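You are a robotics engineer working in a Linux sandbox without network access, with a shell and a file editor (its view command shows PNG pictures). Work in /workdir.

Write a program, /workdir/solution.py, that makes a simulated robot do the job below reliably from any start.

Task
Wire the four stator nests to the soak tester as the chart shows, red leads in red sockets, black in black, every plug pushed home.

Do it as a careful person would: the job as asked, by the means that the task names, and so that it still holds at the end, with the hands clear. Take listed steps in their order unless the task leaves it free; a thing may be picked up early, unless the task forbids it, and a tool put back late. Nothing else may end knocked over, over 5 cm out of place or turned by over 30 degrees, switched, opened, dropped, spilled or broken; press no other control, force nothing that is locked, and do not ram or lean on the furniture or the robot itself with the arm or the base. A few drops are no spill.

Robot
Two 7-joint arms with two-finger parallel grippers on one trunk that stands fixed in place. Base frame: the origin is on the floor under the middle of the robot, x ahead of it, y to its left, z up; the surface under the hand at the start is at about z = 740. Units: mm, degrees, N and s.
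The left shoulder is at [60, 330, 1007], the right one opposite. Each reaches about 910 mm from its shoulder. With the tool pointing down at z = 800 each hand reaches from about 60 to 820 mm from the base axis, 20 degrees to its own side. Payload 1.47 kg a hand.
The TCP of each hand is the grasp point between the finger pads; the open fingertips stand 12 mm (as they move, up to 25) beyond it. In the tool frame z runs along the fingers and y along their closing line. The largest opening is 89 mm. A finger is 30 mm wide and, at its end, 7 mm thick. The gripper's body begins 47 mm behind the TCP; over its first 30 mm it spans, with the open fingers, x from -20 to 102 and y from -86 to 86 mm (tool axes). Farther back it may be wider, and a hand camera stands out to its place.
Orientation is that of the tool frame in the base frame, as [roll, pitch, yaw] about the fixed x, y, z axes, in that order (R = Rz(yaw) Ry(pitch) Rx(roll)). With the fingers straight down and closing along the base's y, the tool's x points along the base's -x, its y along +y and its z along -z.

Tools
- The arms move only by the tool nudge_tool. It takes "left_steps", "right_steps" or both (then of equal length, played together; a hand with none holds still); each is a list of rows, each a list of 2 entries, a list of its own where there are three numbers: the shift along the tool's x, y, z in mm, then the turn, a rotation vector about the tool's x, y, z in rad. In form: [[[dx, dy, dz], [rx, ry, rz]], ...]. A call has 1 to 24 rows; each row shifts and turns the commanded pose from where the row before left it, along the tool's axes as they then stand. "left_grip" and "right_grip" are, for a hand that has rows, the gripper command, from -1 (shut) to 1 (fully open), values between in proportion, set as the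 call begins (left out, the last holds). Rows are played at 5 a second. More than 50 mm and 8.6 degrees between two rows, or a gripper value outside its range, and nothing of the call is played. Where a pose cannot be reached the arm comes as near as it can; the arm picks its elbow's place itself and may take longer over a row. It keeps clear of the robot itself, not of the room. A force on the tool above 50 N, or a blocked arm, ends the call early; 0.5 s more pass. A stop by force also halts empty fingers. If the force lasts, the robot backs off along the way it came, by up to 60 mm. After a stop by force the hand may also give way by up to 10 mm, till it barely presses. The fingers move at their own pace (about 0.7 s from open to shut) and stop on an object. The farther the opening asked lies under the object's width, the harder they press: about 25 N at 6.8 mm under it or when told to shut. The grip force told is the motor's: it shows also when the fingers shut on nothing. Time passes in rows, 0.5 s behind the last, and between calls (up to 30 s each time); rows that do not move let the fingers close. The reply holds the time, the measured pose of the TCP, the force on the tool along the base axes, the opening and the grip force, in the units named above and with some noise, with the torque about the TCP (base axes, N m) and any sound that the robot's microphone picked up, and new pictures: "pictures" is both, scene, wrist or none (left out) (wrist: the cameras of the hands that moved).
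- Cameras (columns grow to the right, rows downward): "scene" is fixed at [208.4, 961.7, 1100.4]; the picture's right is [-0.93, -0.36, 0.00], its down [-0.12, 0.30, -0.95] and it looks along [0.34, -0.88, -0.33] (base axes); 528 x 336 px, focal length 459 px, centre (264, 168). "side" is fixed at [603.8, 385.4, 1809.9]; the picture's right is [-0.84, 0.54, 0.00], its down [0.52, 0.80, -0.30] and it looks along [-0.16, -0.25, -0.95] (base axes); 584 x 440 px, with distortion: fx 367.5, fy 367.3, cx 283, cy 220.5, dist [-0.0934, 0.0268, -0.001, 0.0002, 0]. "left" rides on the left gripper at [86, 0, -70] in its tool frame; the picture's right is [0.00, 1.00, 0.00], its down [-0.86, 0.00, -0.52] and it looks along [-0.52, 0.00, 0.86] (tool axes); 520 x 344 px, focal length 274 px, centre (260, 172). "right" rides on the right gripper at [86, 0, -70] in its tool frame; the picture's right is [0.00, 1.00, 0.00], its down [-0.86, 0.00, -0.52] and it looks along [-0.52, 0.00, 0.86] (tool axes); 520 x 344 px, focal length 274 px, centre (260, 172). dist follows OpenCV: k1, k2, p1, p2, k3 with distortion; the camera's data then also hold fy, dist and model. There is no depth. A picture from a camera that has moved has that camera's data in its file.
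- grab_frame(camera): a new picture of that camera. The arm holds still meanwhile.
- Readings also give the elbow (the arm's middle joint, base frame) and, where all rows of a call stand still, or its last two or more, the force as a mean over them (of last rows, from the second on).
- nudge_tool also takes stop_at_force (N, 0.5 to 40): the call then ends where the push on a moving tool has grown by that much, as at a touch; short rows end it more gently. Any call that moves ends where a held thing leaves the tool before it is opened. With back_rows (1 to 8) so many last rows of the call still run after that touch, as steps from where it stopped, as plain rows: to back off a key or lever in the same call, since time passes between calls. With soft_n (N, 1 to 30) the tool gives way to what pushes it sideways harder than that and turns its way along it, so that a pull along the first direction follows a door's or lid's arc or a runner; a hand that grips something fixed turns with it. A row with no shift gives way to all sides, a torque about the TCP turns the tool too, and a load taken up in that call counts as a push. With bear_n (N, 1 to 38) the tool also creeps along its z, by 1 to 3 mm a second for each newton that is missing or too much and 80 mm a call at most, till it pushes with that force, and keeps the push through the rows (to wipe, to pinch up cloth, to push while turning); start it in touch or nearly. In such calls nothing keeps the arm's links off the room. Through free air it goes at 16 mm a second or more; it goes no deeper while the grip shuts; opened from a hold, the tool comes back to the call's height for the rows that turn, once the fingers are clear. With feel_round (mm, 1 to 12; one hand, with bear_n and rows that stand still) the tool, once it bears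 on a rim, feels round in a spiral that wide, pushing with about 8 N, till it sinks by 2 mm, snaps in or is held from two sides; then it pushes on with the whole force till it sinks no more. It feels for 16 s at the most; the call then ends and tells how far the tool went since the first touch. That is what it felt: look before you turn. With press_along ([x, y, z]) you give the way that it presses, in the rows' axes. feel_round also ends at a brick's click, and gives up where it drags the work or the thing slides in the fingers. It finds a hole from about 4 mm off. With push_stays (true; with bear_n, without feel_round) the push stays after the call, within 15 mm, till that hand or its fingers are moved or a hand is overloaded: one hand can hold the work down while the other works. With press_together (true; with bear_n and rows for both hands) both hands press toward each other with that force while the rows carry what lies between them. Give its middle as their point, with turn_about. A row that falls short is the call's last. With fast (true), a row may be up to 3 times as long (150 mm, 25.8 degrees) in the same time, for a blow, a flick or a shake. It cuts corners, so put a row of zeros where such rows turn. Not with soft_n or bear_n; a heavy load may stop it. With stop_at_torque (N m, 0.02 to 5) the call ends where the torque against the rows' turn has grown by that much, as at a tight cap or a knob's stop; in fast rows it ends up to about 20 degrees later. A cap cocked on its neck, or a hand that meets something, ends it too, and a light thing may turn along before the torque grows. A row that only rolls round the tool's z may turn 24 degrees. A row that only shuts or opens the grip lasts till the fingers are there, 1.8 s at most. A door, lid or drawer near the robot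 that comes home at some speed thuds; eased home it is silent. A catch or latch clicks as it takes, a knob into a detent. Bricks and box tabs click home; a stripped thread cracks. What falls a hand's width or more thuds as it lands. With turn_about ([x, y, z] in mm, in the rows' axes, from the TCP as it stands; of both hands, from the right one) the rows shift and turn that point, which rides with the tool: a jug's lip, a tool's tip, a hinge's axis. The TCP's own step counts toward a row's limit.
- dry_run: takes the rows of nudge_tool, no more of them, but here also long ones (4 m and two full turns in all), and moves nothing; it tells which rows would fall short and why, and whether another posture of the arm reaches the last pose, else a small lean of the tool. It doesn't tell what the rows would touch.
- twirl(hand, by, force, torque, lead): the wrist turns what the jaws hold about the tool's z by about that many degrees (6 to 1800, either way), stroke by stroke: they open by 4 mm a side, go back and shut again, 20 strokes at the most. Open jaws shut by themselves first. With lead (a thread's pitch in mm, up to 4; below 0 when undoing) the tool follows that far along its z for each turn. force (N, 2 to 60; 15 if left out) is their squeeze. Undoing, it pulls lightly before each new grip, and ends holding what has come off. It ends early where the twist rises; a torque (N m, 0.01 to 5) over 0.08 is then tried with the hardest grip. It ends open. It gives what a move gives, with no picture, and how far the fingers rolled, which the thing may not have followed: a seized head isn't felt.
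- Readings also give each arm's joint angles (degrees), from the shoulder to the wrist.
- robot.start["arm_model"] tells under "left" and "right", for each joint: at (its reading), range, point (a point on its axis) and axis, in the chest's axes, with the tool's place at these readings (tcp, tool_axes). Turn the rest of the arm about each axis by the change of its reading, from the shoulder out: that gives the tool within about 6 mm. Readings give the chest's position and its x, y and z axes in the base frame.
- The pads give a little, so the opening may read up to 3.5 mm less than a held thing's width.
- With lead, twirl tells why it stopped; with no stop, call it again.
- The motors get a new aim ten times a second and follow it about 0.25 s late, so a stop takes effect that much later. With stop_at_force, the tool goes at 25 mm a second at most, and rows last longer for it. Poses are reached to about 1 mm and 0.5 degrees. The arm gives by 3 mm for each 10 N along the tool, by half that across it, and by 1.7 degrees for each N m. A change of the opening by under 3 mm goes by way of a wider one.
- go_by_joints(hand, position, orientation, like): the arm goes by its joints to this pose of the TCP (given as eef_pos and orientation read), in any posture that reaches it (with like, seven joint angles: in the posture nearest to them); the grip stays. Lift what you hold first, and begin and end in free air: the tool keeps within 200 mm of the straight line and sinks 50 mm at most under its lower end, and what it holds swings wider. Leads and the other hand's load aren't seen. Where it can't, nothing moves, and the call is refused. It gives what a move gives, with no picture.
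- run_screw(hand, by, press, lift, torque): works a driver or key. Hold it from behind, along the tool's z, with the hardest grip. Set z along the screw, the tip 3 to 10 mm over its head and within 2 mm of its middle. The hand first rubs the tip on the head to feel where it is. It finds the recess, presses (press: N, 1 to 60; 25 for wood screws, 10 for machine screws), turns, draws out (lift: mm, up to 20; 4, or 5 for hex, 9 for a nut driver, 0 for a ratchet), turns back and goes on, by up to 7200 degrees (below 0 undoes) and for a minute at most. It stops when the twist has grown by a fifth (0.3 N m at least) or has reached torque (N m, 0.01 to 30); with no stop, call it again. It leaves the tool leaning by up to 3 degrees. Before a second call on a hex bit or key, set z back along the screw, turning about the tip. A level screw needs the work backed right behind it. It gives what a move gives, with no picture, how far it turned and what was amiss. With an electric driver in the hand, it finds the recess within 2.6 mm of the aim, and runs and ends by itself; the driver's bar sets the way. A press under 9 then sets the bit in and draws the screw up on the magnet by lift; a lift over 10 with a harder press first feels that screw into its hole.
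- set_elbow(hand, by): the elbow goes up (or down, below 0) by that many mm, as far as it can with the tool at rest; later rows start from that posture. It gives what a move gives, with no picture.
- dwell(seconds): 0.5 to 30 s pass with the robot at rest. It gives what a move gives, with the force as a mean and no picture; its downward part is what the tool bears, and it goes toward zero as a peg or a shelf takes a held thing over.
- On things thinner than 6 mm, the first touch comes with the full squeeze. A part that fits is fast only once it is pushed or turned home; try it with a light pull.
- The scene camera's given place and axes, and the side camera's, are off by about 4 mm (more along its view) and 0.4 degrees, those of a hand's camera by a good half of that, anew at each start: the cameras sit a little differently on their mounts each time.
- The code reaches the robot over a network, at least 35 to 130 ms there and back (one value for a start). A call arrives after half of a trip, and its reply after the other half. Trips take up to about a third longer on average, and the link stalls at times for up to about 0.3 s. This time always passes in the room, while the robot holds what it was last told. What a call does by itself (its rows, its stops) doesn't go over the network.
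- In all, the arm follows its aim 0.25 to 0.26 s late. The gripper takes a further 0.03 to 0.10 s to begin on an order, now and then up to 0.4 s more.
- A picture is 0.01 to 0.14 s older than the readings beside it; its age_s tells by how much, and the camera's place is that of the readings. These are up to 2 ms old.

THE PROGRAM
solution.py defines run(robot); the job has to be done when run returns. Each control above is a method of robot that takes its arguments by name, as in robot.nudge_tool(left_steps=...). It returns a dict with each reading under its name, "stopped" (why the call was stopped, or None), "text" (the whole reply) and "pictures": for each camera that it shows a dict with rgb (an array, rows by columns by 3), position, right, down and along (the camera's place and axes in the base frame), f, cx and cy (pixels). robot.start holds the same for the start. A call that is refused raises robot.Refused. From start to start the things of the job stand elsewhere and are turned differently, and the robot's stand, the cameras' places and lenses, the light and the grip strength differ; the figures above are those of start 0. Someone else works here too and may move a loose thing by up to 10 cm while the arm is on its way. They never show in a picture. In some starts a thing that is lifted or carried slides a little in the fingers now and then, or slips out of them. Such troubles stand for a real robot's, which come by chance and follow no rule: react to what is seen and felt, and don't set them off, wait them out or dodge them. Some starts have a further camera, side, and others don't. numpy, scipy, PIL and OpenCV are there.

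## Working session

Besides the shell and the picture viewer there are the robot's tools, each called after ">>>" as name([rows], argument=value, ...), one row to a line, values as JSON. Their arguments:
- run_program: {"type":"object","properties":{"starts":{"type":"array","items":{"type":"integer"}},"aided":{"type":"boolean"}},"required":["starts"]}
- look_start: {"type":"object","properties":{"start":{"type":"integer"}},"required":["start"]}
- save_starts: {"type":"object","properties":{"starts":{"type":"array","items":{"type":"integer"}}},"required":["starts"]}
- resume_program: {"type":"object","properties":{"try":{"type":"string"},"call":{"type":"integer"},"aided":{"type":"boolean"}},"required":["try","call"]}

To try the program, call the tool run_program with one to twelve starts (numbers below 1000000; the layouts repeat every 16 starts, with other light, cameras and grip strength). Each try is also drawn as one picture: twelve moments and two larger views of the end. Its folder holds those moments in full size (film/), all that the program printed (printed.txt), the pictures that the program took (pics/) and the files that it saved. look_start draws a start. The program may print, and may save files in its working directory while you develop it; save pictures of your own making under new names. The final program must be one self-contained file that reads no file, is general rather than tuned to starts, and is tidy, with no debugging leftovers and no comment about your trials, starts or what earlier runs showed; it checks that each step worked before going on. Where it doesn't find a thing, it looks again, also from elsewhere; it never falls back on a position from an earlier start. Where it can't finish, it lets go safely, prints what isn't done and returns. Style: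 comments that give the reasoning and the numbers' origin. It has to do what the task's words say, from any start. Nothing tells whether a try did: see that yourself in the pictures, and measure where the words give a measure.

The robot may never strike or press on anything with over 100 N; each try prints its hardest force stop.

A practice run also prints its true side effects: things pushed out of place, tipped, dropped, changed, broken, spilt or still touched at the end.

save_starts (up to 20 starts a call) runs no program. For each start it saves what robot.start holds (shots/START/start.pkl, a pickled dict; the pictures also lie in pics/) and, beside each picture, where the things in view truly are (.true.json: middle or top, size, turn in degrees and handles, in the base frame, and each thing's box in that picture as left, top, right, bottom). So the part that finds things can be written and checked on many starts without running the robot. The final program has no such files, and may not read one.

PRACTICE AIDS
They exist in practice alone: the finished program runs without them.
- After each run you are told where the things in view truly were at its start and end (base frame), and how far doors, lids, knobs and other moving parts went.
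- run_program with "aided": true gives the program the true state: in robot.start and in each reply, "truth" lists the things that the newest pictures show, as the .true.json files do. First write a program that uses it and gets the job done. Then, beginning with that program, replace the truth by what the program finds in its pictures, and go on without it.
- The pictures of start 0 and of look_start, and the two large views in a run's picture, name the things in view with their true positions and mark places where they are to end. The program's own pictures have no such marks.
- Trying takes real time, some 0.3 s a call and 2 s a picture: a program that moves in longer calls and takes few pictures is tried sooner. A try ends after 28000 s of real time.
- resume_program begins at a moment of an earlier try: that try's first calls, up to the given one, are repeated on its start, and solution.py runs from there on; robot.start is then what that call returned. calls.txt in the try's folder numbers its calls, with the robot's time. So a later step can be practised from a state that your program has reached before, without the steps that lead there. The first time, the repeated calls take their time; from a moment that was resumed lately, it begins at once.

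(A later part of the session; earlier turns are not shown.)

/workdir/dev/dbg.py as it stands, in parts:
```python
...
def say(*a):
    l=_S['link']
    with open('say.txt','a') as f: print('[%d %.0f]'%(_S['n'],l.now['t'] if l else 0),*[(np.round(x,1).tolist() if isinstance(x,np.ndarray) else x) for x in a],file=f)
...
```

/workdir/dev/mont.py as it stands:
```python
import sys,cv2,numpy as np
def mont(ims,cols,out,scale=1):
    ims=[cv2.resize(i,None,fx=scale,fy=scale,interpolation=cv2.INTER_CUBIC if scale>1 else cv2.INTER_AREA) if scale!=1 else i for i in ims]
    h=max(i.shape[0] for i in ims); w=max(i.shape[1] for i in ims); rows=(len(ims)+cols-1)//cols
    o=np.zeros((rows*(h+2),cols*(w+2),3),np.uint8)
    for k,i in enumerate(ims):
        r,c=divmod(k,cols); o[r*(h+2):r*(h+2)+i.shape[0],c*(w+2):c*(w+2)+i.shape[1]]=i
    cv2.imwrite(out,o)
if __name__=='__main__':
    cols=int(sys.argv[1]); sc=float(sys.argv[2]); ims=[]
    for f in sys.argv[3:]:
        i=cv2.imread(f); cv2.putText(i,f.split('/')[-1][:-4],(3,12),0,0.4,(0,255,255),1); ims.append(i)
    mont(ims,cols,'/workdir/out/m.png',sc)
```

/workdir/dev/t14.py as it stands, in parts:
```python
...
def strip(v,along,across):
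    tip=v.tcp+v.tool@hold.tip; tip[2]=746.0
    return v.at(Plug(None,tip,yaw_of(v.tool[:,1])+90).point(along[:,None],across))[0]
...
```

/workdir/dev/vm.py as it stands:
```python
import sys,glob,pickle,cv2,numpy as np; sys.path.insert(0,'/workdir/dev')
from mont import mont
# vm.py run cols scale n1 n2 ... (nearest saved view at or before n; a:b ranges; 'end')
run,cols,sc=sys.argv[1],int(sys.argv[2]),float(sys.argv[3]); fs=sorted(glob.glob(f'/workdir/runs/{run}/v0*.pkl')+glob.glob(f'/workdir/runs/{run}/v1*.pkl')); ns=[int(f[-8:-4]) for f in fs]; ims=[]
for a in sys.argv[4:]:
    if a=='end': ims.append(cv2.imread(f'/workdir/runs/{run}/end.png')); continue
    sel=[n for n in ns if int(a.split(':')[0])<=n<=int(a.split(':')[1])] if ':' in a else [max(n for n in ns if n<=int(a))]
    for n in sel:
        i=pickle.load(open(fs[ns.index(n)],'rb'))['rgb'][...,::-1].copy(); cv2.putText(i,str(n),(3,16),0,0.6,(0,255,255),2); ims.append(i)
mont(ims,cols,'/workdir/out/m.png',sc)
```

```bash
cd /workdir; python3 dev/pp.py 019_start48 019_start38
```

```text
== 019_start48
79 TAKE [600,335] -107 s-1 SP [646,490] 60 286 0.3 > red 1 -170 f99[0.2,0.6,-11.2] p5:15.7/23
116 FETCH [670,504] 55 20 0 to [660,483] 75.0 d311/28 s2 > red C -170 f145[-1.4,1.2,-10.6] p6:15.1/20
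165 TAKE [441,-184] 104 cl 0.03 s-1 SP [455,-380] -100 286 -0.2 > black 4 170 f186[-1.3,1.4,-10.5] p5:14.8/22 e [-2,-1,8] p3:9.2/18
207 !! heard: pop wipe 1 0.2 -0.7 21 [-0.4,1.1,0.3] f218[0.8,0.2,-12.6] p4:15.2/20
234 votes (0,0) True [0,1]
240 TAKE [470,-340] -121 d245/42 s-2.25 s0 > black B 170 f262[0.4,0.6,-10.3] p6:14.5/17 p5:9.9/19
285 !! heard: pop wipe 1 -0.3 0.4 21 [-0.3,0,-0.3] f295[0.5,-0.7,-10.7] p7:15.3/18
314 votes (0,0) True [0,1]
322 TAKE [476,378] -75 s-2 s-0.75 SP [504,480] 90 286 -0.2 > black 1 -170 f346[-0.6,0.4,-11.4] p4:15.2/21
362 TAKE [507,454] 114 d261/26 close [-0.8,4.8,0] -2 0.84 s-1 > black C -170 f379[6.7,1.8,-7.2] p5:9.9/19 NOSNAP Z blackC 6 wipe 1 -1.8 -1.2 20 [0.5,-0.4,0] f397[6.2,1.1,-8.3] p5:10/20 NOSNAP wipe -1 -2.1 -2.3 20 [-0.1,-0.5,-0.1] f413[6.3,1.3,-9.6] p4:10.2/18 NOSNAP p6:12.1/17
443 TAKE [544,-207] 89 s0.25 SP [504,-336] -90 286 -0.4 > red 4 170 f463[-1.2,1.4,-10.6] p5:14.6/20 p4:9.3/21
485 !! heard: pop wipe 1 -0.1 0.5 20 [-1,0.5,-0.7] f498[1.3,-0.5,-11.2] p5:15.2/20
515 votes (0,0) True [0,1]
521 TAKE [525,-290] -105 d241/51 s0.25 > red B -180 f540[1,0.4,-11.1] p7:15.1/21
561 FETCH [707,348] -111 20 0 to [700,363] -90.0 s2.75 s3.25 s1 SP [617,480] 90 286 -0.3 > black A 150 f599[-2.4,0.5,-10.2] p5:12.1/18 NOSNAP p5:7.7/20 NOSNAP wipe 1 -0.5 -0.4 19 [0.2,-0.7,0.3] f635[-1.1,1.1,-12.2] p4:16.7/22 e [-0,-9,9]
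651 TAKE [642,463] 99 60 -15 d271/30 s0.5 > black 2 150 f669[-0.5,1.1,-12.6] p3:15.4/21 e [-4,1,12]
686 TAKE [705,-229] 71 s0.25 SP [568,-332] -100 286 -0.1 > red D -150 f706[-1.1,-0.9,-11.9] p4:15.7/19 e [1,1,9]
722 FETCH [593,-304] -124 20 0 cl 0.04 to [561,-299] -105.0 d254/38 touch 3.3 s9.75/11.1 s0.25(c0.81) > red 3 -150
759 TROUBLE the right hand does not get to its place
778 PULL OUT
786 !! heard: pop SP [520,-319] -110 286 -0.0 > red D 160 f796[-1.9,0.6,-18.6] p4:19.7/21 NOSNAP
805 TROUBLE the plug does not go home
818 votes (0,0) True [0,1]
830 TAKE [541,-162] 55 60 15 cl 0.02 d91/167 s3 s0.25 SP [667,-332] -80 286 -0.0 > red D -150 f855[0.2,1.3,-10.7] p5:11.3/19 NOSNAP p7:10.5/20
885 FETCH [679,-188] -168 0 30 cl 0.04 to [681,-319] -75.0 d152/144 touch 11.9 close [-12.7,9.7,0] -28 0.91 touch 7.3
903 TROUBLE a finger comes down on something
920 FETCH [664,-171] 161 20 -45 cl 0.28 to [681,-319] -75.0 d131/161
929 TROUBLE the fingers do not close well on the plug
940 votes (0,0) True [0,1]
952 PULL OUT
961 !! heard: pop SP [475,-298] -120 286 0.0 > red D 160 f972[-1,0.3,-9.4] p6:14.6/19 p4:10.1/17
1001 FETCH [553,-187] 152 20 0 to [521,-299] -105.0 d152/136
1014 TROUBLE the right hand was stopped: stopped in row 2 (right hand): the force on the tool passed its limit at 67 N (the readings are from after the stop); 
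1034 TAKE [543,-202] 59 60 15 cl 0.02 d170/99 s0.75 > red 3 -180 f1051[1.3,0.8,-10.7] p6:15.4/21
1071 TAKE [428,372] -118 s-0.5 SP [474,490] 120 286 0.0 > red A 150 f1091[1.5,0,-11.1] p5:15/19 p4:11/21
1118 FETCH [542,412] 123 20 0 to [540,443] 105.0 d186/103 s2.25 s0 > red 2 160 f1149[1,-0.7,-10.1] p4:10.7/18 NOSNAP Z red2 4 p5:9.8/20
1171 !! heard: pop wipe 1 0.4 -0.5 20 [-0.6,0.2,-0.2] f1180[4.8,-1.8,-11.7] p4:14.9/24 e [0,4,8] p4:10.3/19
1206 votes (0,7) True [0,1]
1206 votes (1,1) True [1,0]
1214 TAKE [598,-213] 73 60 -15 cl 0.08 touch 2.8 s-1.25 SP [667,-380] -80 286 -0.2 > black D -150 f1236[0.1,1.8,-8] p7:15/20 p4:10.3/17
1266 FETCH [684,-303] -94 20 0 to [681,-319] -75.0 d216/79 touch 1.6 s-5.75 s-2 s0 > black 3 -160 f1305[-0.4,0.8,-11] p6:15.1/20
1323 votes (0,0) True [0,1]
1323 votes (1,1) True [1,0]
1323 votes (1,5) True [0,1]
== 019_start38
79 TAKE [657,373] -93 s0.5 SP [456,561] 110 286 0.5 > red 1 -160 f104[1.2,-0,-9.6] p6:14.9/20 p4:9.3/20
127 !! heard: pop wipe 1 1.0 2.0 20 [-0.2,0.1,0.3] f141[4.9,2,-8] p5:11.3/18 NOSNAP Z red1 6 p8:20.9/18 NOSNAP
166 TROUBLE the left hand was stopped: stopped in row 2 (left hand): the force on the tool passed its limit at 55 N (the readings are from after the stop); 
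190 TAKE [515,403] -112 s0.25 SP [554,548] 90 256 0.4 > red 1 170 f215[1.2,-0.1,-13] p4:15.4/20
231 loose [(229,28,0.97,True),(280,94,0.96,True)] of 2 2
231 TAKE [561,520] 118 s-1.5 > red C -160 f252[-2.8,-0.6,-10.5] p6:15.3/18
272 TAKE [640,-125] 93 s-0.25 SP [651,-318] -70 286 0.1 > black 4 170 f299[-0.1,1.4,-10.8] p5:14.8/20 p4:10.7/21
326 TAKE [663,-316] -66 d289/12 s-1.5 > black B 170 wipe 1 0.7 1.6 20 [0.3,-0.5,-0.7] f352[1.1,0.7,-9.9] p6:10.6/18 NOSNAP p7:10.5/18
386 TAKE [743,429] -76 s0 SP [554,530] 90 286 -0.2 > black 1 -160 f407[-0.3,-0,-12] p3:15.6/17
422 TAKE [597,540] 80 60 15 cl 0.01 d299/45 s1 > black C -160 f446[0.3,0.6,-8.9] p7:14.5/19 p4:9/17
470 !! heard: pop wipe 1 0.8 0.1 20 [0.2,-0.5,0] f481[-2.3,-0.5,-11.5] p3:11.4/18 NOSNAP p7:10.8/20
509 votes (0,7) True [0,1]
517 TAKE [736,-187] 84 s-0.25 SP [651,-270] -70 286 0.0 > red 4 170 f539[1.1,0.9,-11.1] p5:15.2/20
556 TAKE [684,-270] -64 d299/33 s0.5 > red B -180 f575[0.4,-0.4,-8.6] p9:14.4/19 p7:9.8/18
605 !! heard: pop wipe 1 0.1 -0.3 20 [-0.4,0.1,0.2] f615[3.4,0.5,-10.6] p6:11.1/18 NOSNAP p8:11.1/20
649 votes (0,0) True [0,1]
649 votes (1,3) True [0,1]
657 TAKE [591,346] -23 60 -15 cl 0.38 touch 11.9 touch 11.9
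675 TROUBLE a finger comes down on something
692 TAKE [602,368] -26 60 -15 cl 0.07 touch 9.1 s0.5 SP [667,530] 90 286 -0.3 > black A 150 f720[-1.7,-0.2,-10.1] p6:14.7/19 p5:9.9/20
745 !! heard: pop wipe 1 -0.9 0.2 21 [-0.2,0.3,-0.6] f754[-0.9,-0.5,-11.6] p6:16.3/18
772 votes (0,7) True [0,1]
778 FETCH [679,474] 113 20 0 to [670,513] 90.0 d231/57 s0.5 > black 2 150 f806[0,0.4,-11] p3:14.8/19 e [-1,1,10] p4:10/22
827 !! heard: pop wipe 1 0.1 1.3 20 [-0.2,0.3,-0.1] f838[1.5,-1.7,-12] p3:15.9/19 e [2,4,9]
853 votes (0,7) True [0,1]
861 TAKE [509,-173] 75 s0 SP [667,-335] -90 286 -0.4 > black D -150 f883[-0.8,0.9,-10.9] p5:15.2/20 e [-1,-4,10]
900 TAKE [675,-274] -112 60 15 d225/62 s0.75 > black 3 -160 f919[-1.5,-1.7,-10.2] p7:14.8/20 p5:10.4/18
952 TAKE [461,556] 102 s1 SP [524,540] 120 286 0.1 > red A 150 f976[0.6,-0.4,-9.8] p5:14.6/17 p5:9.5/22
998 !! heard: pop wipe 1 0.1 1.8 19 [-0.3,-0.4,-0.5] f1012[-0.2,-1.5,-10.8] p6:15.3/19
1030 votes (0,7) True [0,1]
1036 FETCH [590,470] 171 20 0 to [590,493] 105.0 d195/95
1052 TROUBLE the left hand was stopped: stopped in row 7 (left hand): the held thing left the tool; 
1058 !! heard: thud
1069 FETCH [596,514] 38 0 0 cl 0.12 to [590,533] 105.0 d234/22 Z redA 1 s0 > red 2 160 f1103[-0.7,-0.1,-11.2] p5:15.6/21
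1120 votes (0,7) True [0,1]
1128 TAKE [588,-176] 88 60 15 s0.25 SP [667,-287] -90 286 -0.3 > red D -150 f1152[-1,-0.1,-11.3] p4:13/18 NOSNAP e [-3,-2,10] Z redD 2 p6:8.1/20 NOSNAP Z redD 3 wipe -1 -0.4 0.8 19 [0.9,0.8,-0.8] f1185[2.6,1.3,-11.2] p5:15.6/19
1202 FETCH [678,-215] -125 20 0 to [671,-270] -90.0 d215/72 s-3 s-2 s0.75 > red 3 -160 f1242[2,1.1,-11.1] p5:12/18 NOSNAP Z red3 4 p7:12.5/18
1273 votes (0,0) True [0,1]
1273 votes (1,3) True [0,1]
```

```bash
cd /workdir && python3 dev/pp.py -q 019_start45 019_start40
```

```text
== 019_start45
155 TAKE [653,-173] 66 s-2 s-0.5 SP [651,-367] -70 286 0.1 > black 4 170 f185[1.4,-0.1,-10.8] p3:11.6/17 NOSNAP p5:11/17
211 TAKE [673,-366] -67 d293/21 s-0.25 > black B 170 wipe 1 0.7 0.1 19 [-0.3,-0.2,-0.5] f238[1.1,0.4,-10.3] p6:10.9/18 NOSNAP p7:10.3/18
271 TAKE [575,359] -86 s-0.25 SP [554,480] 90 286 -0.3 > black 1 -160 f294[2,0.9,-8.9] p4:10.5/20 NOSNAP Z black1 5 p5:10.7/18
360 TAKE [786,-194] 71 s0 SP [667,-336] -90 286 -0.4 > red D -180 f384[1.3,0.3,-11.2] p5:11.5/18 NOSNAP p7:11.7/20
414 TAKE [683,-328] -97 d278/18 s-0.75 > red 3 -150 f433[1.4,1.3,-10.4] p5:11.3/19 NOSNAP p7:11.8/20
465 TAKE [696,358] -87 s0.25 SP [667,498] 90 256 0.0 > red A 150 f487[2,-0.2,-11.6] p5:12.3/20 NOSNAP p4:10.8/19
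514 FETCH [685,463] 112 20 0 to [670,463] 90.0 d222/39 s4.75 s3.5 s3 s4 s0.25 > red 2 160 f556[-0.1,-1,-11.8] p4:16.8/21 e [2,8,9]
574 TAKE [567,-229] 79 60 -15 s0.25 SP [603,-332] -80 286 -0.2 > red 4 170 f597[0.9,0.6,-10.7] p3:11/18 NOSNAP Z red4 4 p5:10.1/20
752 TAKE [495,-232] 119 s-1 SP [667,-384] -90 286 -0.4 > black D -150 f774[-0.3,0.3,-12.2] p4:15.3/19
790 FETCH [680,-320] -110 20 0 to [671,-319] -90.0 d223/65 s3.75 s2.5 s2.5 s0.5 > black 3 -160 f829[-0.5,0.4,-12.2] p4:15.4/19 e [-2,-2,8]
== 019_start40
79 TAKE [431,371] -113 cl 0.01 s-1.5 SP [460,544] 100 256 0.3 > red 1 -160 f100[-1.6,-0.1,-10.9] p5:15.2/17
202 TAKE [510,-298] -114 d250/37 s-1 > black B 170 wipe 1 0.7 0.0 -10 [-0.3,-0.3,0.6] f229[-0.2,-1.2,-10.7] p7:15/17 p6:11.4/17
298 FETCH [525,478] 68 0 0 cl 0.12 to [500,513] 90.0 d236/85 touch 3.2 touch 3.9 s0 > black C -160 f328[0.2,0.1,-12.1] p4:16.4/19 e [0,-2,9]
505 TAKE [696,-185] 92 s0.25 SP [617,-286] -90 286 -0.2 > red D -150 f529[1.1,0.3,-12.6] p5:18/18 e [-5,-2,10]
546 FETCH [653,-261] -118 20 0 to [661,-269] -75.0 d264/44 s4.25 s4.75 s8.5 s0.25 > red 3 -160 f586[1.4,1.3,-11.2] p5:12.4/20 NOSNAP p6:12/17
617 TAKE [521,378] -133 s-0.75 SP [617,530] 90 286 -0.3 > black A 150 f640[-2.2,-0,-9.9] p7:18.7/21
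659 TAKE [640,510] 99 60 -15 d268/30 s1.5 > black 2 160 f677[4,-2,-11] p7:20.9/25 NOSNAP
689 TROUBLE the plug does not go home
756 votes (1,3) True [0,0]
764 FETCH [640,-177] 20 0 0 cl 0.32 to [581,-129] 60 touch 12.2 touch 12.5
782 TROUBLE a finger comes down on something
799 FETCH [640,-177] 20 20 30 cl 0.21 to [581,-129] 60 touch 4.2 s0.25 SP [617,-334] -90 286 -0.4 > black D -150 f834[0.1,-0.6,-11.8] p4:15.9/17 e [-1,1,8]
850 TAKE [590,-276] -122 60 15 d230/64 s0.25 > black 3 -160 f870[1.4,1,-11.1] p5:13.2/17 NOSNAP p6:13.6/18
899 votes (1,3) True [0,0]
```

```bash
cd /workdir && cat > dev/pl.py <<'E'
import sys,re,numpy as np
from scipy.spatial.transform import Rotation as Ro
# pl.py run n count : log lines in the frame of the camera's heading, relative to call n
run,n,c=sys.argv[1],int(sys.argv[2]),int(sys.argv[3]); first=None; out=''
for l in open(f'/workdir/runs/{run}/log.txt'):
    k=int(l.split()[0])
    if not n<=k<n+c or ' dry ' in l: continue
    p,o,F=[np.array(eval(x)) for x in re.findall(r'\[[^\]]*\]',l)[:3]]; A=Ro.from_euler('xyz',o,degrees=True).as_matrix()
    if first is None:
        first=p; y=A[:,1]*[1,1,0]; y/=np.linalg.norm(y); h=np.array([-y[1],y[0],0]); J=re.findall(r'J\[[^\]]*\]',l)[0]
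    lean=np.degrees(np.arctan2(A[:,2]@h,-A[2,2])); roll=np.degrees(A[2,1]); d=p-first
    out+='\n  %d d(%.1f %.1f %.1f) lean %.1f roll %.1f F(%.0f %.0f %.0f) w%s %s'%(k,d@h,d@y,d[2],lean,roll,F@h,F@y,F[2],re.findall(r' w([\d.]+)',l)[0],'SNAP'*('snap' in l)+'POP'*('pop' in l)+'STOP'*('stopped' in l))
print(run,J,out)
E
python3 dev/pl.py 019_start45 383 22; python3 dev/pl.py 019_start45 293 20;  python3 dev/pl.py 019_start45 773 7; python3 dev/pl.py 019_start40 676 10
```

```text
019_start45 J[58, 38, -32, 107, 13, 16, -157] 
  383 d(0.0 0.0 0.0) lean -27.9 roll -0.1 F(-1 -0 -1) w12.5 
  384 d(-0.1 1.1 -13.6) lean -29.2 roll -0.7 F(-1 -0 -0) w12.5 STOP
  385 d(-1.2 0.8 -12.9) lean -27.9 roll -0.2 F(4 -3 4) w12.5 
  386 d(-1.3 0.8 -13.0) lean -28.2 roll -0.1 F(5 -2 8) w12.5 
  387 d(-2.5 0.4 -13.7) lean -28.6 roll 0.4 F(7 -3 14) w12.1 
  388 d(-2.8 0.6 -13.6) lean -28.2 roll 0.2 F(4 -3 16) w12.1 
  389 d(-2.7 0.8 -13.6) lean -28.3 roll 0.1 F(3 -2 18) w12.1 
  390 d(-2.5 0.9 -13.6) lean -28.2 roll -0.3 F(4 -1 5) w12.1 
  392 d(-3.1 1.3 -13.3) lean -28.3 roll -0.3 F(-1 -0 0) w17.1 
  393 d(-1.2 1.3 -11.6) lean -28.0 roll 0.2 F(-0 -1 1) w17.1 
  394 d(-3.1 1.2 -8.9) lean -27.9 roll -0.5 F(-1 -0 -0) w17.1 
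  395 d(-3.1 1.1 -8.9) lean -27.9 roll -0.5 F(-0 -1 0) w11.9 
  396 d(-2.8 0.4 -9.1) lean -28.3 roll 0.3 F(-0 1 3) w11.9 
  397 d(-3.7 0.3 -9.2) lean -28.3 roll 0.2 F(1 -1 8) w11.9 
  398 d(-4.0 0.5 -9.5) lean -28.2 roll -0.1 F(1 -2 12) w11.9 
  399 d(-3.7 0.6 -13.0) lean -28.3 roll -0.1 F(-1 0 9) w11.9 SNAP
  400 d(-3.7 0.6 -13.3) lean -28.3 roll 0.1 F(-0 -1 12) w11.9 
  401 d(-3.9 0.7 -13.3) lean -27.9 roll 0.0 F(2 -2 16) w11.9 
  402 d(-3.8 0.5 -13.8) lean -28.4 roll 0.3 F(4 -4 20) w11.9 
  403 d(-3.3 0.4 -13.9) lean -28.6 roll 0.2 F(-1 0 3) w11.9 
  404 d(-2.2 0.5 -15.8) lean -28.3 roll 0.3 F(-1 -0 0) w27.9 
019_start45 J[52, 13, -35, 138, -46, 13, -97] 
  293 d(0.0 0.0 0.0) lean -28.0 roll -0.1 F(-0 0 -0) w12.4 
  294 d(0.0 -0.1 -11.5) lean -30.4 roll -0.0 F(-1 -0 1) w12.4 STOP
  295 d(-1.6 -0.0 -10.8) lean -28.0 roll 0.0 F(2 2 6) w12.4 
  296 d(-2.9 -0.3 -11.3) lean -28.3 roll -0.1 F(3 4 14) w12.4 
  297 d(-3.4 -0.4 -11.7) lean -28.5 roll -0.2 F(2 3 17) w12.4 
  298 d(-3.7 -0.7 -12.4) lean -28.3 roll -0.2 F(1 3 20) w12.4 
  299 d(-3.1 -0.5 -12.2) lean -28.3 roll -0.1 F(3 1 5) w12.4 
  301 d(-3.0 -0.3 -12.2) lean -28.2 roll -0.1 F(0 -0 -0) w17.1 
  302 d(-3.0 -0.1 -10.5) lean -28.2 roll -0.2 F(-1 -0 -0) w17.1 
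  303 d(-3.3 -1.2 -7.0) lean -28.2 roll -0.2 F(0 0 -0) w17.1 
  304 d(-3.4 -1.0 -7.0) lean -28.2 roll -0.2 F(-0 0 0) w12.4 
  305 d(-3.7 -1.1 -7.1) lean -28.3 roll 0.1 F(1 3 6) w12.4 
  306 d(-4.1 -1.3 -7.8) lean -28.2 roll 0.1 F(1 2 8) w12.4 
  307 d(-4.1 -1.1 -10.8) lean -28.0 roll 0.0 F(0 3 8) w12.4 
  308 d(-4.0 -1.0 -12.4) lean -28.2 roll 0.0 F(0 4 9) w12.4 SNAP
  309 d(-4.0 -0.9 -12.6) lean -28.3 roll -0.2 F(2 6 18) w12.4 
  310 d(-3.9 -0.8 -12.6) lean -28.5 roll -0.2 F(-1 1 2) w12.4 
  311 d(-3.0 -1.1 -13.9) lean -28.5 roll -0.2 F(-1 0 0) w28.5 
019_start45 J[-9, 33, 27, 114, -35, 11, -166] 
  773 d(0.0 0.0 0.0) lean -27.8 roll -0.3 F(0 0 0) w12.2 
  774 d(0.6 1.4 -14.2) lean -29.2 roll -0.7 F(-2 -3 5) w12.2 
  775 d(-0.3 -0.1 -15.6) lean -28.0 roll -0.0 F(2 -3 8) w12.2 SNAP
  776 d(-0.3 -0.1 -16.8) lean -28.1 roll 0.0 F(2 -5 8) w12.2 
  777 d(-0.4 0.0 -16.9) lean -28.2 roll -0.0 F(4 -3 16) w12.2 
  778 d(-0.7 -0.2 -16.9) lean -28.1 roll -0.1 F(7 -2 19) w12.2 
  779 d(-0.5 -0.5 -17.0) lean -28.4 roll 0.2 F(0 -3 7) w12.2 
019_start40 J[136, -14, -124, 143, -83, 7, -110] 
  676 d(0.0 0.0 0.0) lean -28.2 roll 0.1 F(-0 -0 -1) w11.8 
  677 d(-4.2 -0.4 -12.5) lean -28.5 roll 0.1 F(0 0 0) w12.7 STOP
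  678 d(-4.8 -0.9 -13.6) lean -28.2 roll 0.4 F(1 -0 5) w12.7 
  679 d(-5.8 -0.5 -14.6) lean -28.4 roll -0.4 F(-2 1 7) w12.7 
  680 d(-6.8 -0.9 -16.1) lean -28.4 roll 0.2 F(-5 -1 11) w12.7 
  681 d(-5.9 -0.7 -16.9) lean -28.5 roll 0.1 F(-7 -1 13) w12.7 
  682 d(-5.7 -0.6 -18.4) lean -28.2 roll 0.1 F(-7 0 16) w12.7 
  683 d(-3.9 -0.7 -22.1) lean -28.0 roll -0.0 F(-6 2 15) w12.7 
  684 d(-4.0 -0.8 -22.1) lean -27.8 roll 0.1 F(-1 3 25) w12.7 
  685 d(-3.9 -0.9 -22.0) lean -27.9 roll 0.5 F(0 1 6) w12.7 
```

```bash
cd /workdir && ls runs/016_start29 | grep -v "^[vs][0-9]"; python3 - <<'E'
import re,glob,os,numpy as np
for r in ['016_start29']:
    for l in open(f'runs/{r}/say.txt'):
        if re.search('CARRY|feel|push|TROUBLE|!!',l): print(l.strip()[:110])
n=f=0
for r in sorted(glob.glob('runs/01[56]_start*')):
    p=r+'/say.txt'; p=p if os.path.exists(p) else r+'/printed.txt'
    L=open(p).read().splitlines(); out=[]
    for i,l in enumerate(L):
        if 'CARRY' in l:
            n+=1; j=i+1; ev=[]
            while j<len(L) and re.search(' feel | push | look |!!',L[j]):
                if re.search(' feel | push ',L[j]): ev.append(L[j].split('] ',1)[1])
                j+=1
            if ev and 'False' in ev[0] and not (r.endswith('16') and 'black B' in l): out.append(l.split('CARRY')[1][:9]+' '.join(ev))
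    print(r,out)
print(n)
E
```

```text
calls.txt
end.png
film
film.png
log.txt
pics
printed.txt
say.txt
solution.py
[74 85] CARRY black 1 psi -170.0 0
[79 105] feel [-0.8, 1.8, -16.6] True
[102 133] CARRY black C psi -170.0 4
[109 153] feel [-0.0, -1.0, -15.1] True
[137 186] CARRY red A psi 150.0 1
[143 211] feel [-1.1, 0.4, -16.8] True
[156 231] TROUBLE there is no clear way down
[196 282] CARRY red 2 psi -180.0 4
[202 303] feel [-0.3, -0.6, -15.8] True
[229 333] CARRY red 1 psi -170.0 0
[234 344] feel [-0.6, 0.3, -16.2] True
[257 373] CARRY red C psi -170.0 4
[264 395] feel [0.0, -0.9, -13.2] True
[291 429] CARRY black A psi -170.0 1
[296 441] feel [-0.4, -0.2, -15.7] True
[323 472] CARRY black 2 psi 170.0 4
[330 491] feel [0.3, -0.7, -15.7] True
[386 547] CARRY black D psi -150.0 1
[392 562] feel [0.3, -0.1, -15.5] True
[418 592] CARRY black 3 psi -150.0 4
[425 617] feel [-0.8, 0.6, -15.6] True
[452 648] CARRY red D psi -170.0 1
[457 663] feel [-0.4, -0.5, -16.2] True
[484 694] CARRY red 3 psi -150.0 4
[490 714] feel [-0.9, -0.4, -16.0] True
[520 746] CARRY black 4 psi 160.0 0
[524 758] feel [-0.5, 0.8, -16.2] True
[569 808] CARRY black B psi 170.0 4
[577 831] feel [-0.6, 0.9, -15.2] True sweep
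[619 890] CARRY red 4 psi -180.0 0
[623 904] feel [-0.5, 1.1, -16.1] True
[648 933] CARRY red B psi 170.0 4
[656 960] feel [-0.7, 1.7, -16.1] True
runs/015_start18 []
runs/015_start19 []
runs/015_start20 []
runs/015_start21 []
runs/016_start16 [' black 4 feel [1.6, -6.4, -14.5] False sweep push [-1.8, -1.8, -15.9] False', ' black 4 feel [5.0, 2.8, -3.7] False sweep feel [-1.9, -7.9, -12.6] False sweep push [3.1, 3.8, -7.7] False']
runs/016_start22 [' black A feel [-2.0, 5.3, -7.8] False sweep push [-4.1, -2.1, -18.4] False', ' red 4 psfeel [3.2, 4.3, -4.5] False  feel [-3.6, 5.5, -14.2] False  push [1.4, -0.4, -14.1] False']
runs/016_start23 [' red D psfeel [0.2, 0.3, -11.8] False  push [3.0, 1.5, -5.8] False']
runs/016_start24 [' black B feel [0.4, 0.9, -11.7] False sweep push [1.6, 1.0, -5.4] False']
runs/016_start26 [' black B feel [4.3, 3.8, -3.8] False  feel [-9.0, -4.9, -20.0] False  push [-1.2, 1.1, -15.3] False']
runs/016_start27 [' red A psfeel [1.2, -0.7, -10.9] False  push [2.6, -1.2, -5.3] False']
runs/016_start28 []
runs/016_start29 []
runs/016_start30 [' black B feel [-0.4, 1.0, -12.5] False sweep push [1.0, 1.1, -6.1] False']
runs/016_start31 []
272
```

```bash
cd /workdir && python3 dev/pl.py 019_start38 153 14; grep -n "^10\(4[4-9]\|5[0-8]\) " runs/019_start38/log.txt | cut -c1-220; grep "^\(100[1-9]\|101[0-5]\) \|^75[3-9] " runs/019_start48/log.txt | cut -c1-200
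```

```text
019_start38 J[10, 11, -8, 139, -67, 10, -94] 
  153 d(0.0 0.0 0.0) lean -28.0 roll 0.1 F(0 0 0) w0.0 
  154 d(0.6 -0.3 -1.9) lean -27.5 roll -0.2 F(-1 0 -0) w0.0 
  155 d(0.2 -1.0 -5.5) lean -28.0 roll 0.1 F(0 0 1) w0.0 
  156 d(0.6 -0.1 -7.7) lean -28.0 roll 0.1 F(-0 0 -0) w0.0 
  157 d(0.5 -0.0 -11.0) lean -27.5 roll -0.2 F(0 1 1) w0.0 
  158 d(-0.3 0.4 -12.3) lean -28.1 roll 0.1 F(1 2 2) w0.0 
  159 d(-0.5 0.3 -12.3) lean -27.8 roll -0.1 F(3 3 12) w0.0 
  160 d(-0.4 0.1 -12.3) lean -27.9 roll 0.4 F(4 7 18) w0.0 
  161 d(-0.4 -0.0 -12.3) lean -27.9 roll 0.4 F(1 1 3) w0.0 
  162 d(-0.6 0.7 -11.6) lean -28.0 roll 0.4 F(1 2 4) w16.9 
  163 d(-0.5 0.3 -11.7) lean -28.2 roll 0.5 F(6 5 16) w17.5 
  164 d(-0.7 0.1 -11.7) lean -28.2 roll 0.6 F(7 7 26) w18.0 
  165 d(-0.7 -0.1 -11.8) lean -27.9 roll 0.6 F(10 10 39) w18.0 
  166 d(0.0 -0.6 -11.7) lean -28.0 roll 0.5 F(2 0 5) w16.0 STOP
905:1044 1464.7 nudge l n=1 [596.9, 469.9, 769.6] [-179.7, -20.2, 171.3] F[0.1, 0.1, -0.7] w12.2 J[-50, 66, 62, 79, -56, 90, -172] 
906:1045 1465.7 nudge l n=2 [597.4, 471.3, 799.7] [-179.7, -20.2, 171.3] F[-0.4, -0.1, 0.0] w12.2 J[-51, 63, 64, 78, -54, 93, -173] 
907:1046 1471.2 nudge l n=24 [593.3, 478.7, 790.1] [-179.7, -20.4, -21.1] F[0.9, 0.6, -0.4] w12.2 J[-65, 34, 45, 123, -27, 19, -24] 
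908:1047 1475.6 nudge l n=19 [592.7, 483.8, 783.6] [-179.9, -20.2, 105.1] F[1.6, -3.0, 0.4] w12.2 J[-1, 32, -10, 106, -21, 46, 111] 
909:1048 1476.6 nudge l n=2 [591.2, 485.5, 784.0] [180.0, -20.2, 105.0] F[1.3, -3.7, 0.8] w12.2 J[-1, 32, -10, 106, -21, 46, 111] 
910:1049 1478.8 nudge l n=8 [592.4, 484.0, 770.1] [-179.9, -20.2, 105.1] F[0.4, -2.0, 0.2] w12.2 J[-1, 34, -10, 106, -21, 44, 111] stopped in row 8 (left hand): the force on the tool changed by as much as was asked; the 
911:1050 1479.6 nudge l n=1 [592.5, 484.0, 770.1] [180.0, -20.2, 105.1] F[1.2, -3.1, 1.5] w12.2 J[-1, 34, -10, 106, -21, 44, 111] 
912:1051 1480.8 nudge l n=1 [592.8, 484.6, 771.8] [179.7, -20.2, 105.3] F[-0.5, -2.3, 3.2] w16.1 J[-1, 34, -10, 106, -21, 44, 112] 
913:1052 1482.8 nudge l n=10 [593.1, 478.0, 769.0] [-179.5, -43.9, 104.4] F[-0.2, -0.9, -0.2] w17.0 J[15, 43, -19, 99, -36, 58, 128] stopped in row 7 (left hand): the held thing left the tool; the commanded pose is now t
914:1053 1483.8 nudge l n=1 [593.2, 479.4, 768.7] [-179.8, -43.7, 104.7] F[-0.5, -0.1, 0.8] w27.8 J[15, 43, -19, 99, -36, 58, 128] 
915:1054 dry ok
916:1055 1485.4 nudge l n=4 [596.8, 461.6, 847.0] [-179.8, -43.6, 104.6] F[-0.1, -0.1, -0.9] w27.8 J[17, 35, -19, 98, -34, 66, 124] 
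917:1056 dry ok
918:1057 1486.9 nudge l n=4 [595.7, 461.6, 964.7] [-179.8, -43.5, 104.5] F[0.1, 0.4, -0.3] w27.8 J[19, 25, -20, 93, -34, 78, 116] 
919:1058 1493.0 go_by l n=0 [473.0, 497.7, 965.6] [179.8, -31.1, -109.7] F[0.3, -0.5, 0.7] w27.8 J[-2, 18, -34, 98, 26, 95, -152] heard: thud
753 1147.1 nudge r n=17 [488.1, 36.3, 866.5] [-179.9, 28.2, -149.9] F[-0.3, -1.0, 0.5] w12.1 J[-3, 19, 43, 126, -55, 18, -126] 
755 1148.4 nudge r n=3 [489.5, 37.0, 824.4] [-179.9, 28.8, -150.0] F[-0.4, -1.9, 7.9] w12.1 J[4, 24, 34, 124, -69, 15, -113] 
756 1149.4 nudge r n=2 [489.2, 36.9, 824.3] [179.8, 28.7, -150.6] F[2.4, -1.8, 12.8] w12.1 J[4, 24, 34, 124, -69, 15, -112] 
757 1150.4 nudge r n=2 [488.3, 37.1, 824.5] [-179.6, 28.5, -150.0] F[4.8, -3.1, 16.9] w12.1 J[4, 24, 34, 124, -69, 16, -113] 
758 1151.5 nudge r n=2 [488.5, 37.0, 824.5] [-179.9, 28.4, -150.0] F[3.6, -6.7, 23.6] w12.1 J[4, 24, 34, 124, -68, 16, -114] 
759 1152.5 nudge r n=2 [488.4, 37.0, 824.3] [179.9, 28.5, -150.2] F[4.2, -7.1, 28.3] w12.1 J[4, 24, 34, 124, -69, 15, -114] 
1002 dry ok
1003 1477.2 nudge r n=9 [598.0, -211.4, 963.9] [179.9, -20.1, 152.5] F[-0.5, -0.1, 0.0] w27.9 J[18, 31, -15, 74, 18, 93, -151] 
1004 1479.1 nudge r n=6 [600.3, -211.1, 804.5] [179.9, -20.1, 152.4] F[-0.7, -0.2, -0.3] w27.9 J[18, 40, -14, 87, 21, 72, -156] 
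1006 1480.6 nudge r n=3 [559.4, -190.7, 784.5] [-179.9, -19.9, 151.5] F[-0.5, -0.1, 0.3] w27.9 J[23, 35, -15, 99, 23, 65, -155] 
1007 1481.7 nudge r n=2 [559.3, -190.9, 783.1] [-179.9, -19.9, 151.5] F[0.0, -0.1, -0.7] w27.9 J[23, 36, -15, 99, 23, 65, -155] 
1008 1483.9 nudge r n=8 [559.3, -190.6, 768.9] [-179.9, -19.9, 151.5] F[-0.4, 0.4, 1.6] w27.9 J[22, 37, -14, 99, 23, 63, -155] stopped in row 8 (right hand): the force on the tool changed by as much a
1009 1484.8 nudge r n=1 [559.4, -190.7, 769.8] [-179.9, -19.9, 151.5] F[0.1, -0.2, 0.2] w27.9 J[22, 37, -14, 99, 23, 63, -155] 
1010 1485.8 nudge r n=1 [559.4, -190.7, 769.8] [-179.9, -19.9, 151.5] F[0.3, 0.1, -0.4] w12.3 J[22, 37, -14, 99, 23, 63, -155] 
1011 1486.8 nudge r n=2 [558.9, -190.4, 799.6] [-179.9, -19.9, 151.5] F[-0.1, 0.6, -0.6] w12.3 J[23, 34, -14, 99, 22, 66, -154] 
1012 1492.3 nudge r n=24 [535.6, -257.4, 790.3] [-179.8, -20.2, -19.4] F[0.9, 2.9, 1.0] w12.3 J[73, 28, -55, 138, 43, 13, 2] 
1013 1495.5 nudge r n=13 [534.4, -259.3, 790.8] [-178.5, -18.2, -101.6] F[13.1, 41.9, 5.1] w12.3 J[80, 58, -74, 117, 46, 58, 85] 
1014 1496.5 nudge r n=2 [537.6, -251.0, 794.1] [-178.4, -17.6, -100.4] F[5.6, 20.7, 3.7] w12.3 J[80, 57, -73, 116, 45, 58, 85] stopped in row 2 (right hand): the force on the tool passed its limit at 
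1015 1498.2 nudge r n=8 [539.6, -243.2, 779.9] [-177.8, -17.2, -99.9] F[2.3, 8.9, 1.0] w12.3 J[80, 58, -71, 116, 47, 56, 85] stopped in row 6 (right hand): the force on the tool changed by as much as 
```

```bash
cd /workdir && python3 dev/pl.py 019_start38 140 14; python3 dev/vm.py 019_start38 3 1.0 100:150 180; python3 dev/pl.py 019_start38 1151 14;  grep -h " slip " runs/016_*/say.txt runs/019_*/say.txt | awk '{print $5}' | sort -n | head -12 | tr '\n' ' '
```

```text
019_start38 J[11, 8, -8, 141, -64, 10, -96] 
  140 d(0.0 0.0 0.0) lean -27.9 roll 0.1 F(-0 -1 -0) w11.8 
  141 d(-5.2 -0.4 -9.1) lean -28.1 roll 0.1 F(-0 2 4) w12.4 
  142 d(-6.8 -0.8 -10.6) lean -27.9 roll -0.0 F(-0 3 8) w12.4 
  143 d(-7.0 -0.5 -11.2) lean -28.2 roll -0.1 F(-1 4 12) w12.4 
  144 d(-7.4 -0.5 -11.5) lean -27.9 roll -0.2 F(-3 3 14) w12.4 
  145 d(-7.7 -0.7 -12.2) lean -28.5 roll -0.1 F(-6 2 16) w12.0 
  146 d(-7.4 -0.7 -12.5) lean -28.1 roll -0.4 F(-9 2 18) w12.0 
  147 d(-7.0 -0.9 -12.3) lean -27.9 roll -0.4 F(-1 2 6) w12.0 
  149 d(-6.8 -0.9 -12.3) lean -27.8 roll -0.4 F(-0 -1 0) w17.3 
  150 d(-5.9 -1.3 -13.4) lean -27.8 roll -0.4 F(1 -0 1) w17.3 
  151 d(-6.6 -0.8 -7.8) lean -27.8 roll -0.4 F(0 -0 -0) w17.3 
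  152 d(-6.7 -0.8 -7.7) lean -27.8 roll -0.4 F(-0 0 0) w0.0 
  153 d(-7.1 -1.1 -9.7) lean -28.0 roll 0.1 F(0 0 0) w0.0 
019_start38 J[14, 36, 14, 104, -23, 14, -165] 
  1151 d(0.0 0.0 0.0) lean -27.7 roll -0.1 F(-1 1 -0) w12.4 
  1152 d(1.4 1.6 -13.2) lean -28.3 roll 0.0 F(3 -1 8) w12.0 
  1153 d(0.7 -0.1 -14.0) lean -28.4 roll 0.0 F(3 -1 11) w12.0 
  1154 d(0.0 0.8 -14.1) lean -28.2 roll -0.2 F(3 -1 12) w12.0 
  1155 d(-0.0 0.9 -14.6) lean -28.5 roll -0.3 F(4 -0 16) w12.0 
  1156 d(0.1 0.6 -14.9) lean -28.5 roll 0.1 F(3 -1 18) w12.0 
  1157 d(0.2 0.2 -15.0) lean -28.5 roll 0.1 F(4 -1 10) w12.0 
  1159 d(0.3 0.2 -15.1) lean -28.6 roll 0.1 F(-0 -0 -0) w17.3 
  1160 d(1.0 1.4 -17.0) lean -27.7 roll 0.4 F(0 -1 -0) w17.3 
  1161 d(-0.2 0.4 -9.5) lean -28.3 roll 0.0 F(1 -0 0) w17.3 
  1162 d(-0.1 0.5 -9.6) lean -28.3 roll 0.0 F(0 0 -0) w12.0 
  1163 d(-0.3 0.9 -9.7) lean -28.4 roll 0.0 F(3 1 4) w12.0 
  1164 d(-0.9 0.8 -9.8) lean -28.3 roll -0.2 F(3 0 9) w12.0 
0.68 0.75 0.81 0.97 1.03 1.05 1.07 1.09 1.11 1.11 1.14 1.15 
```

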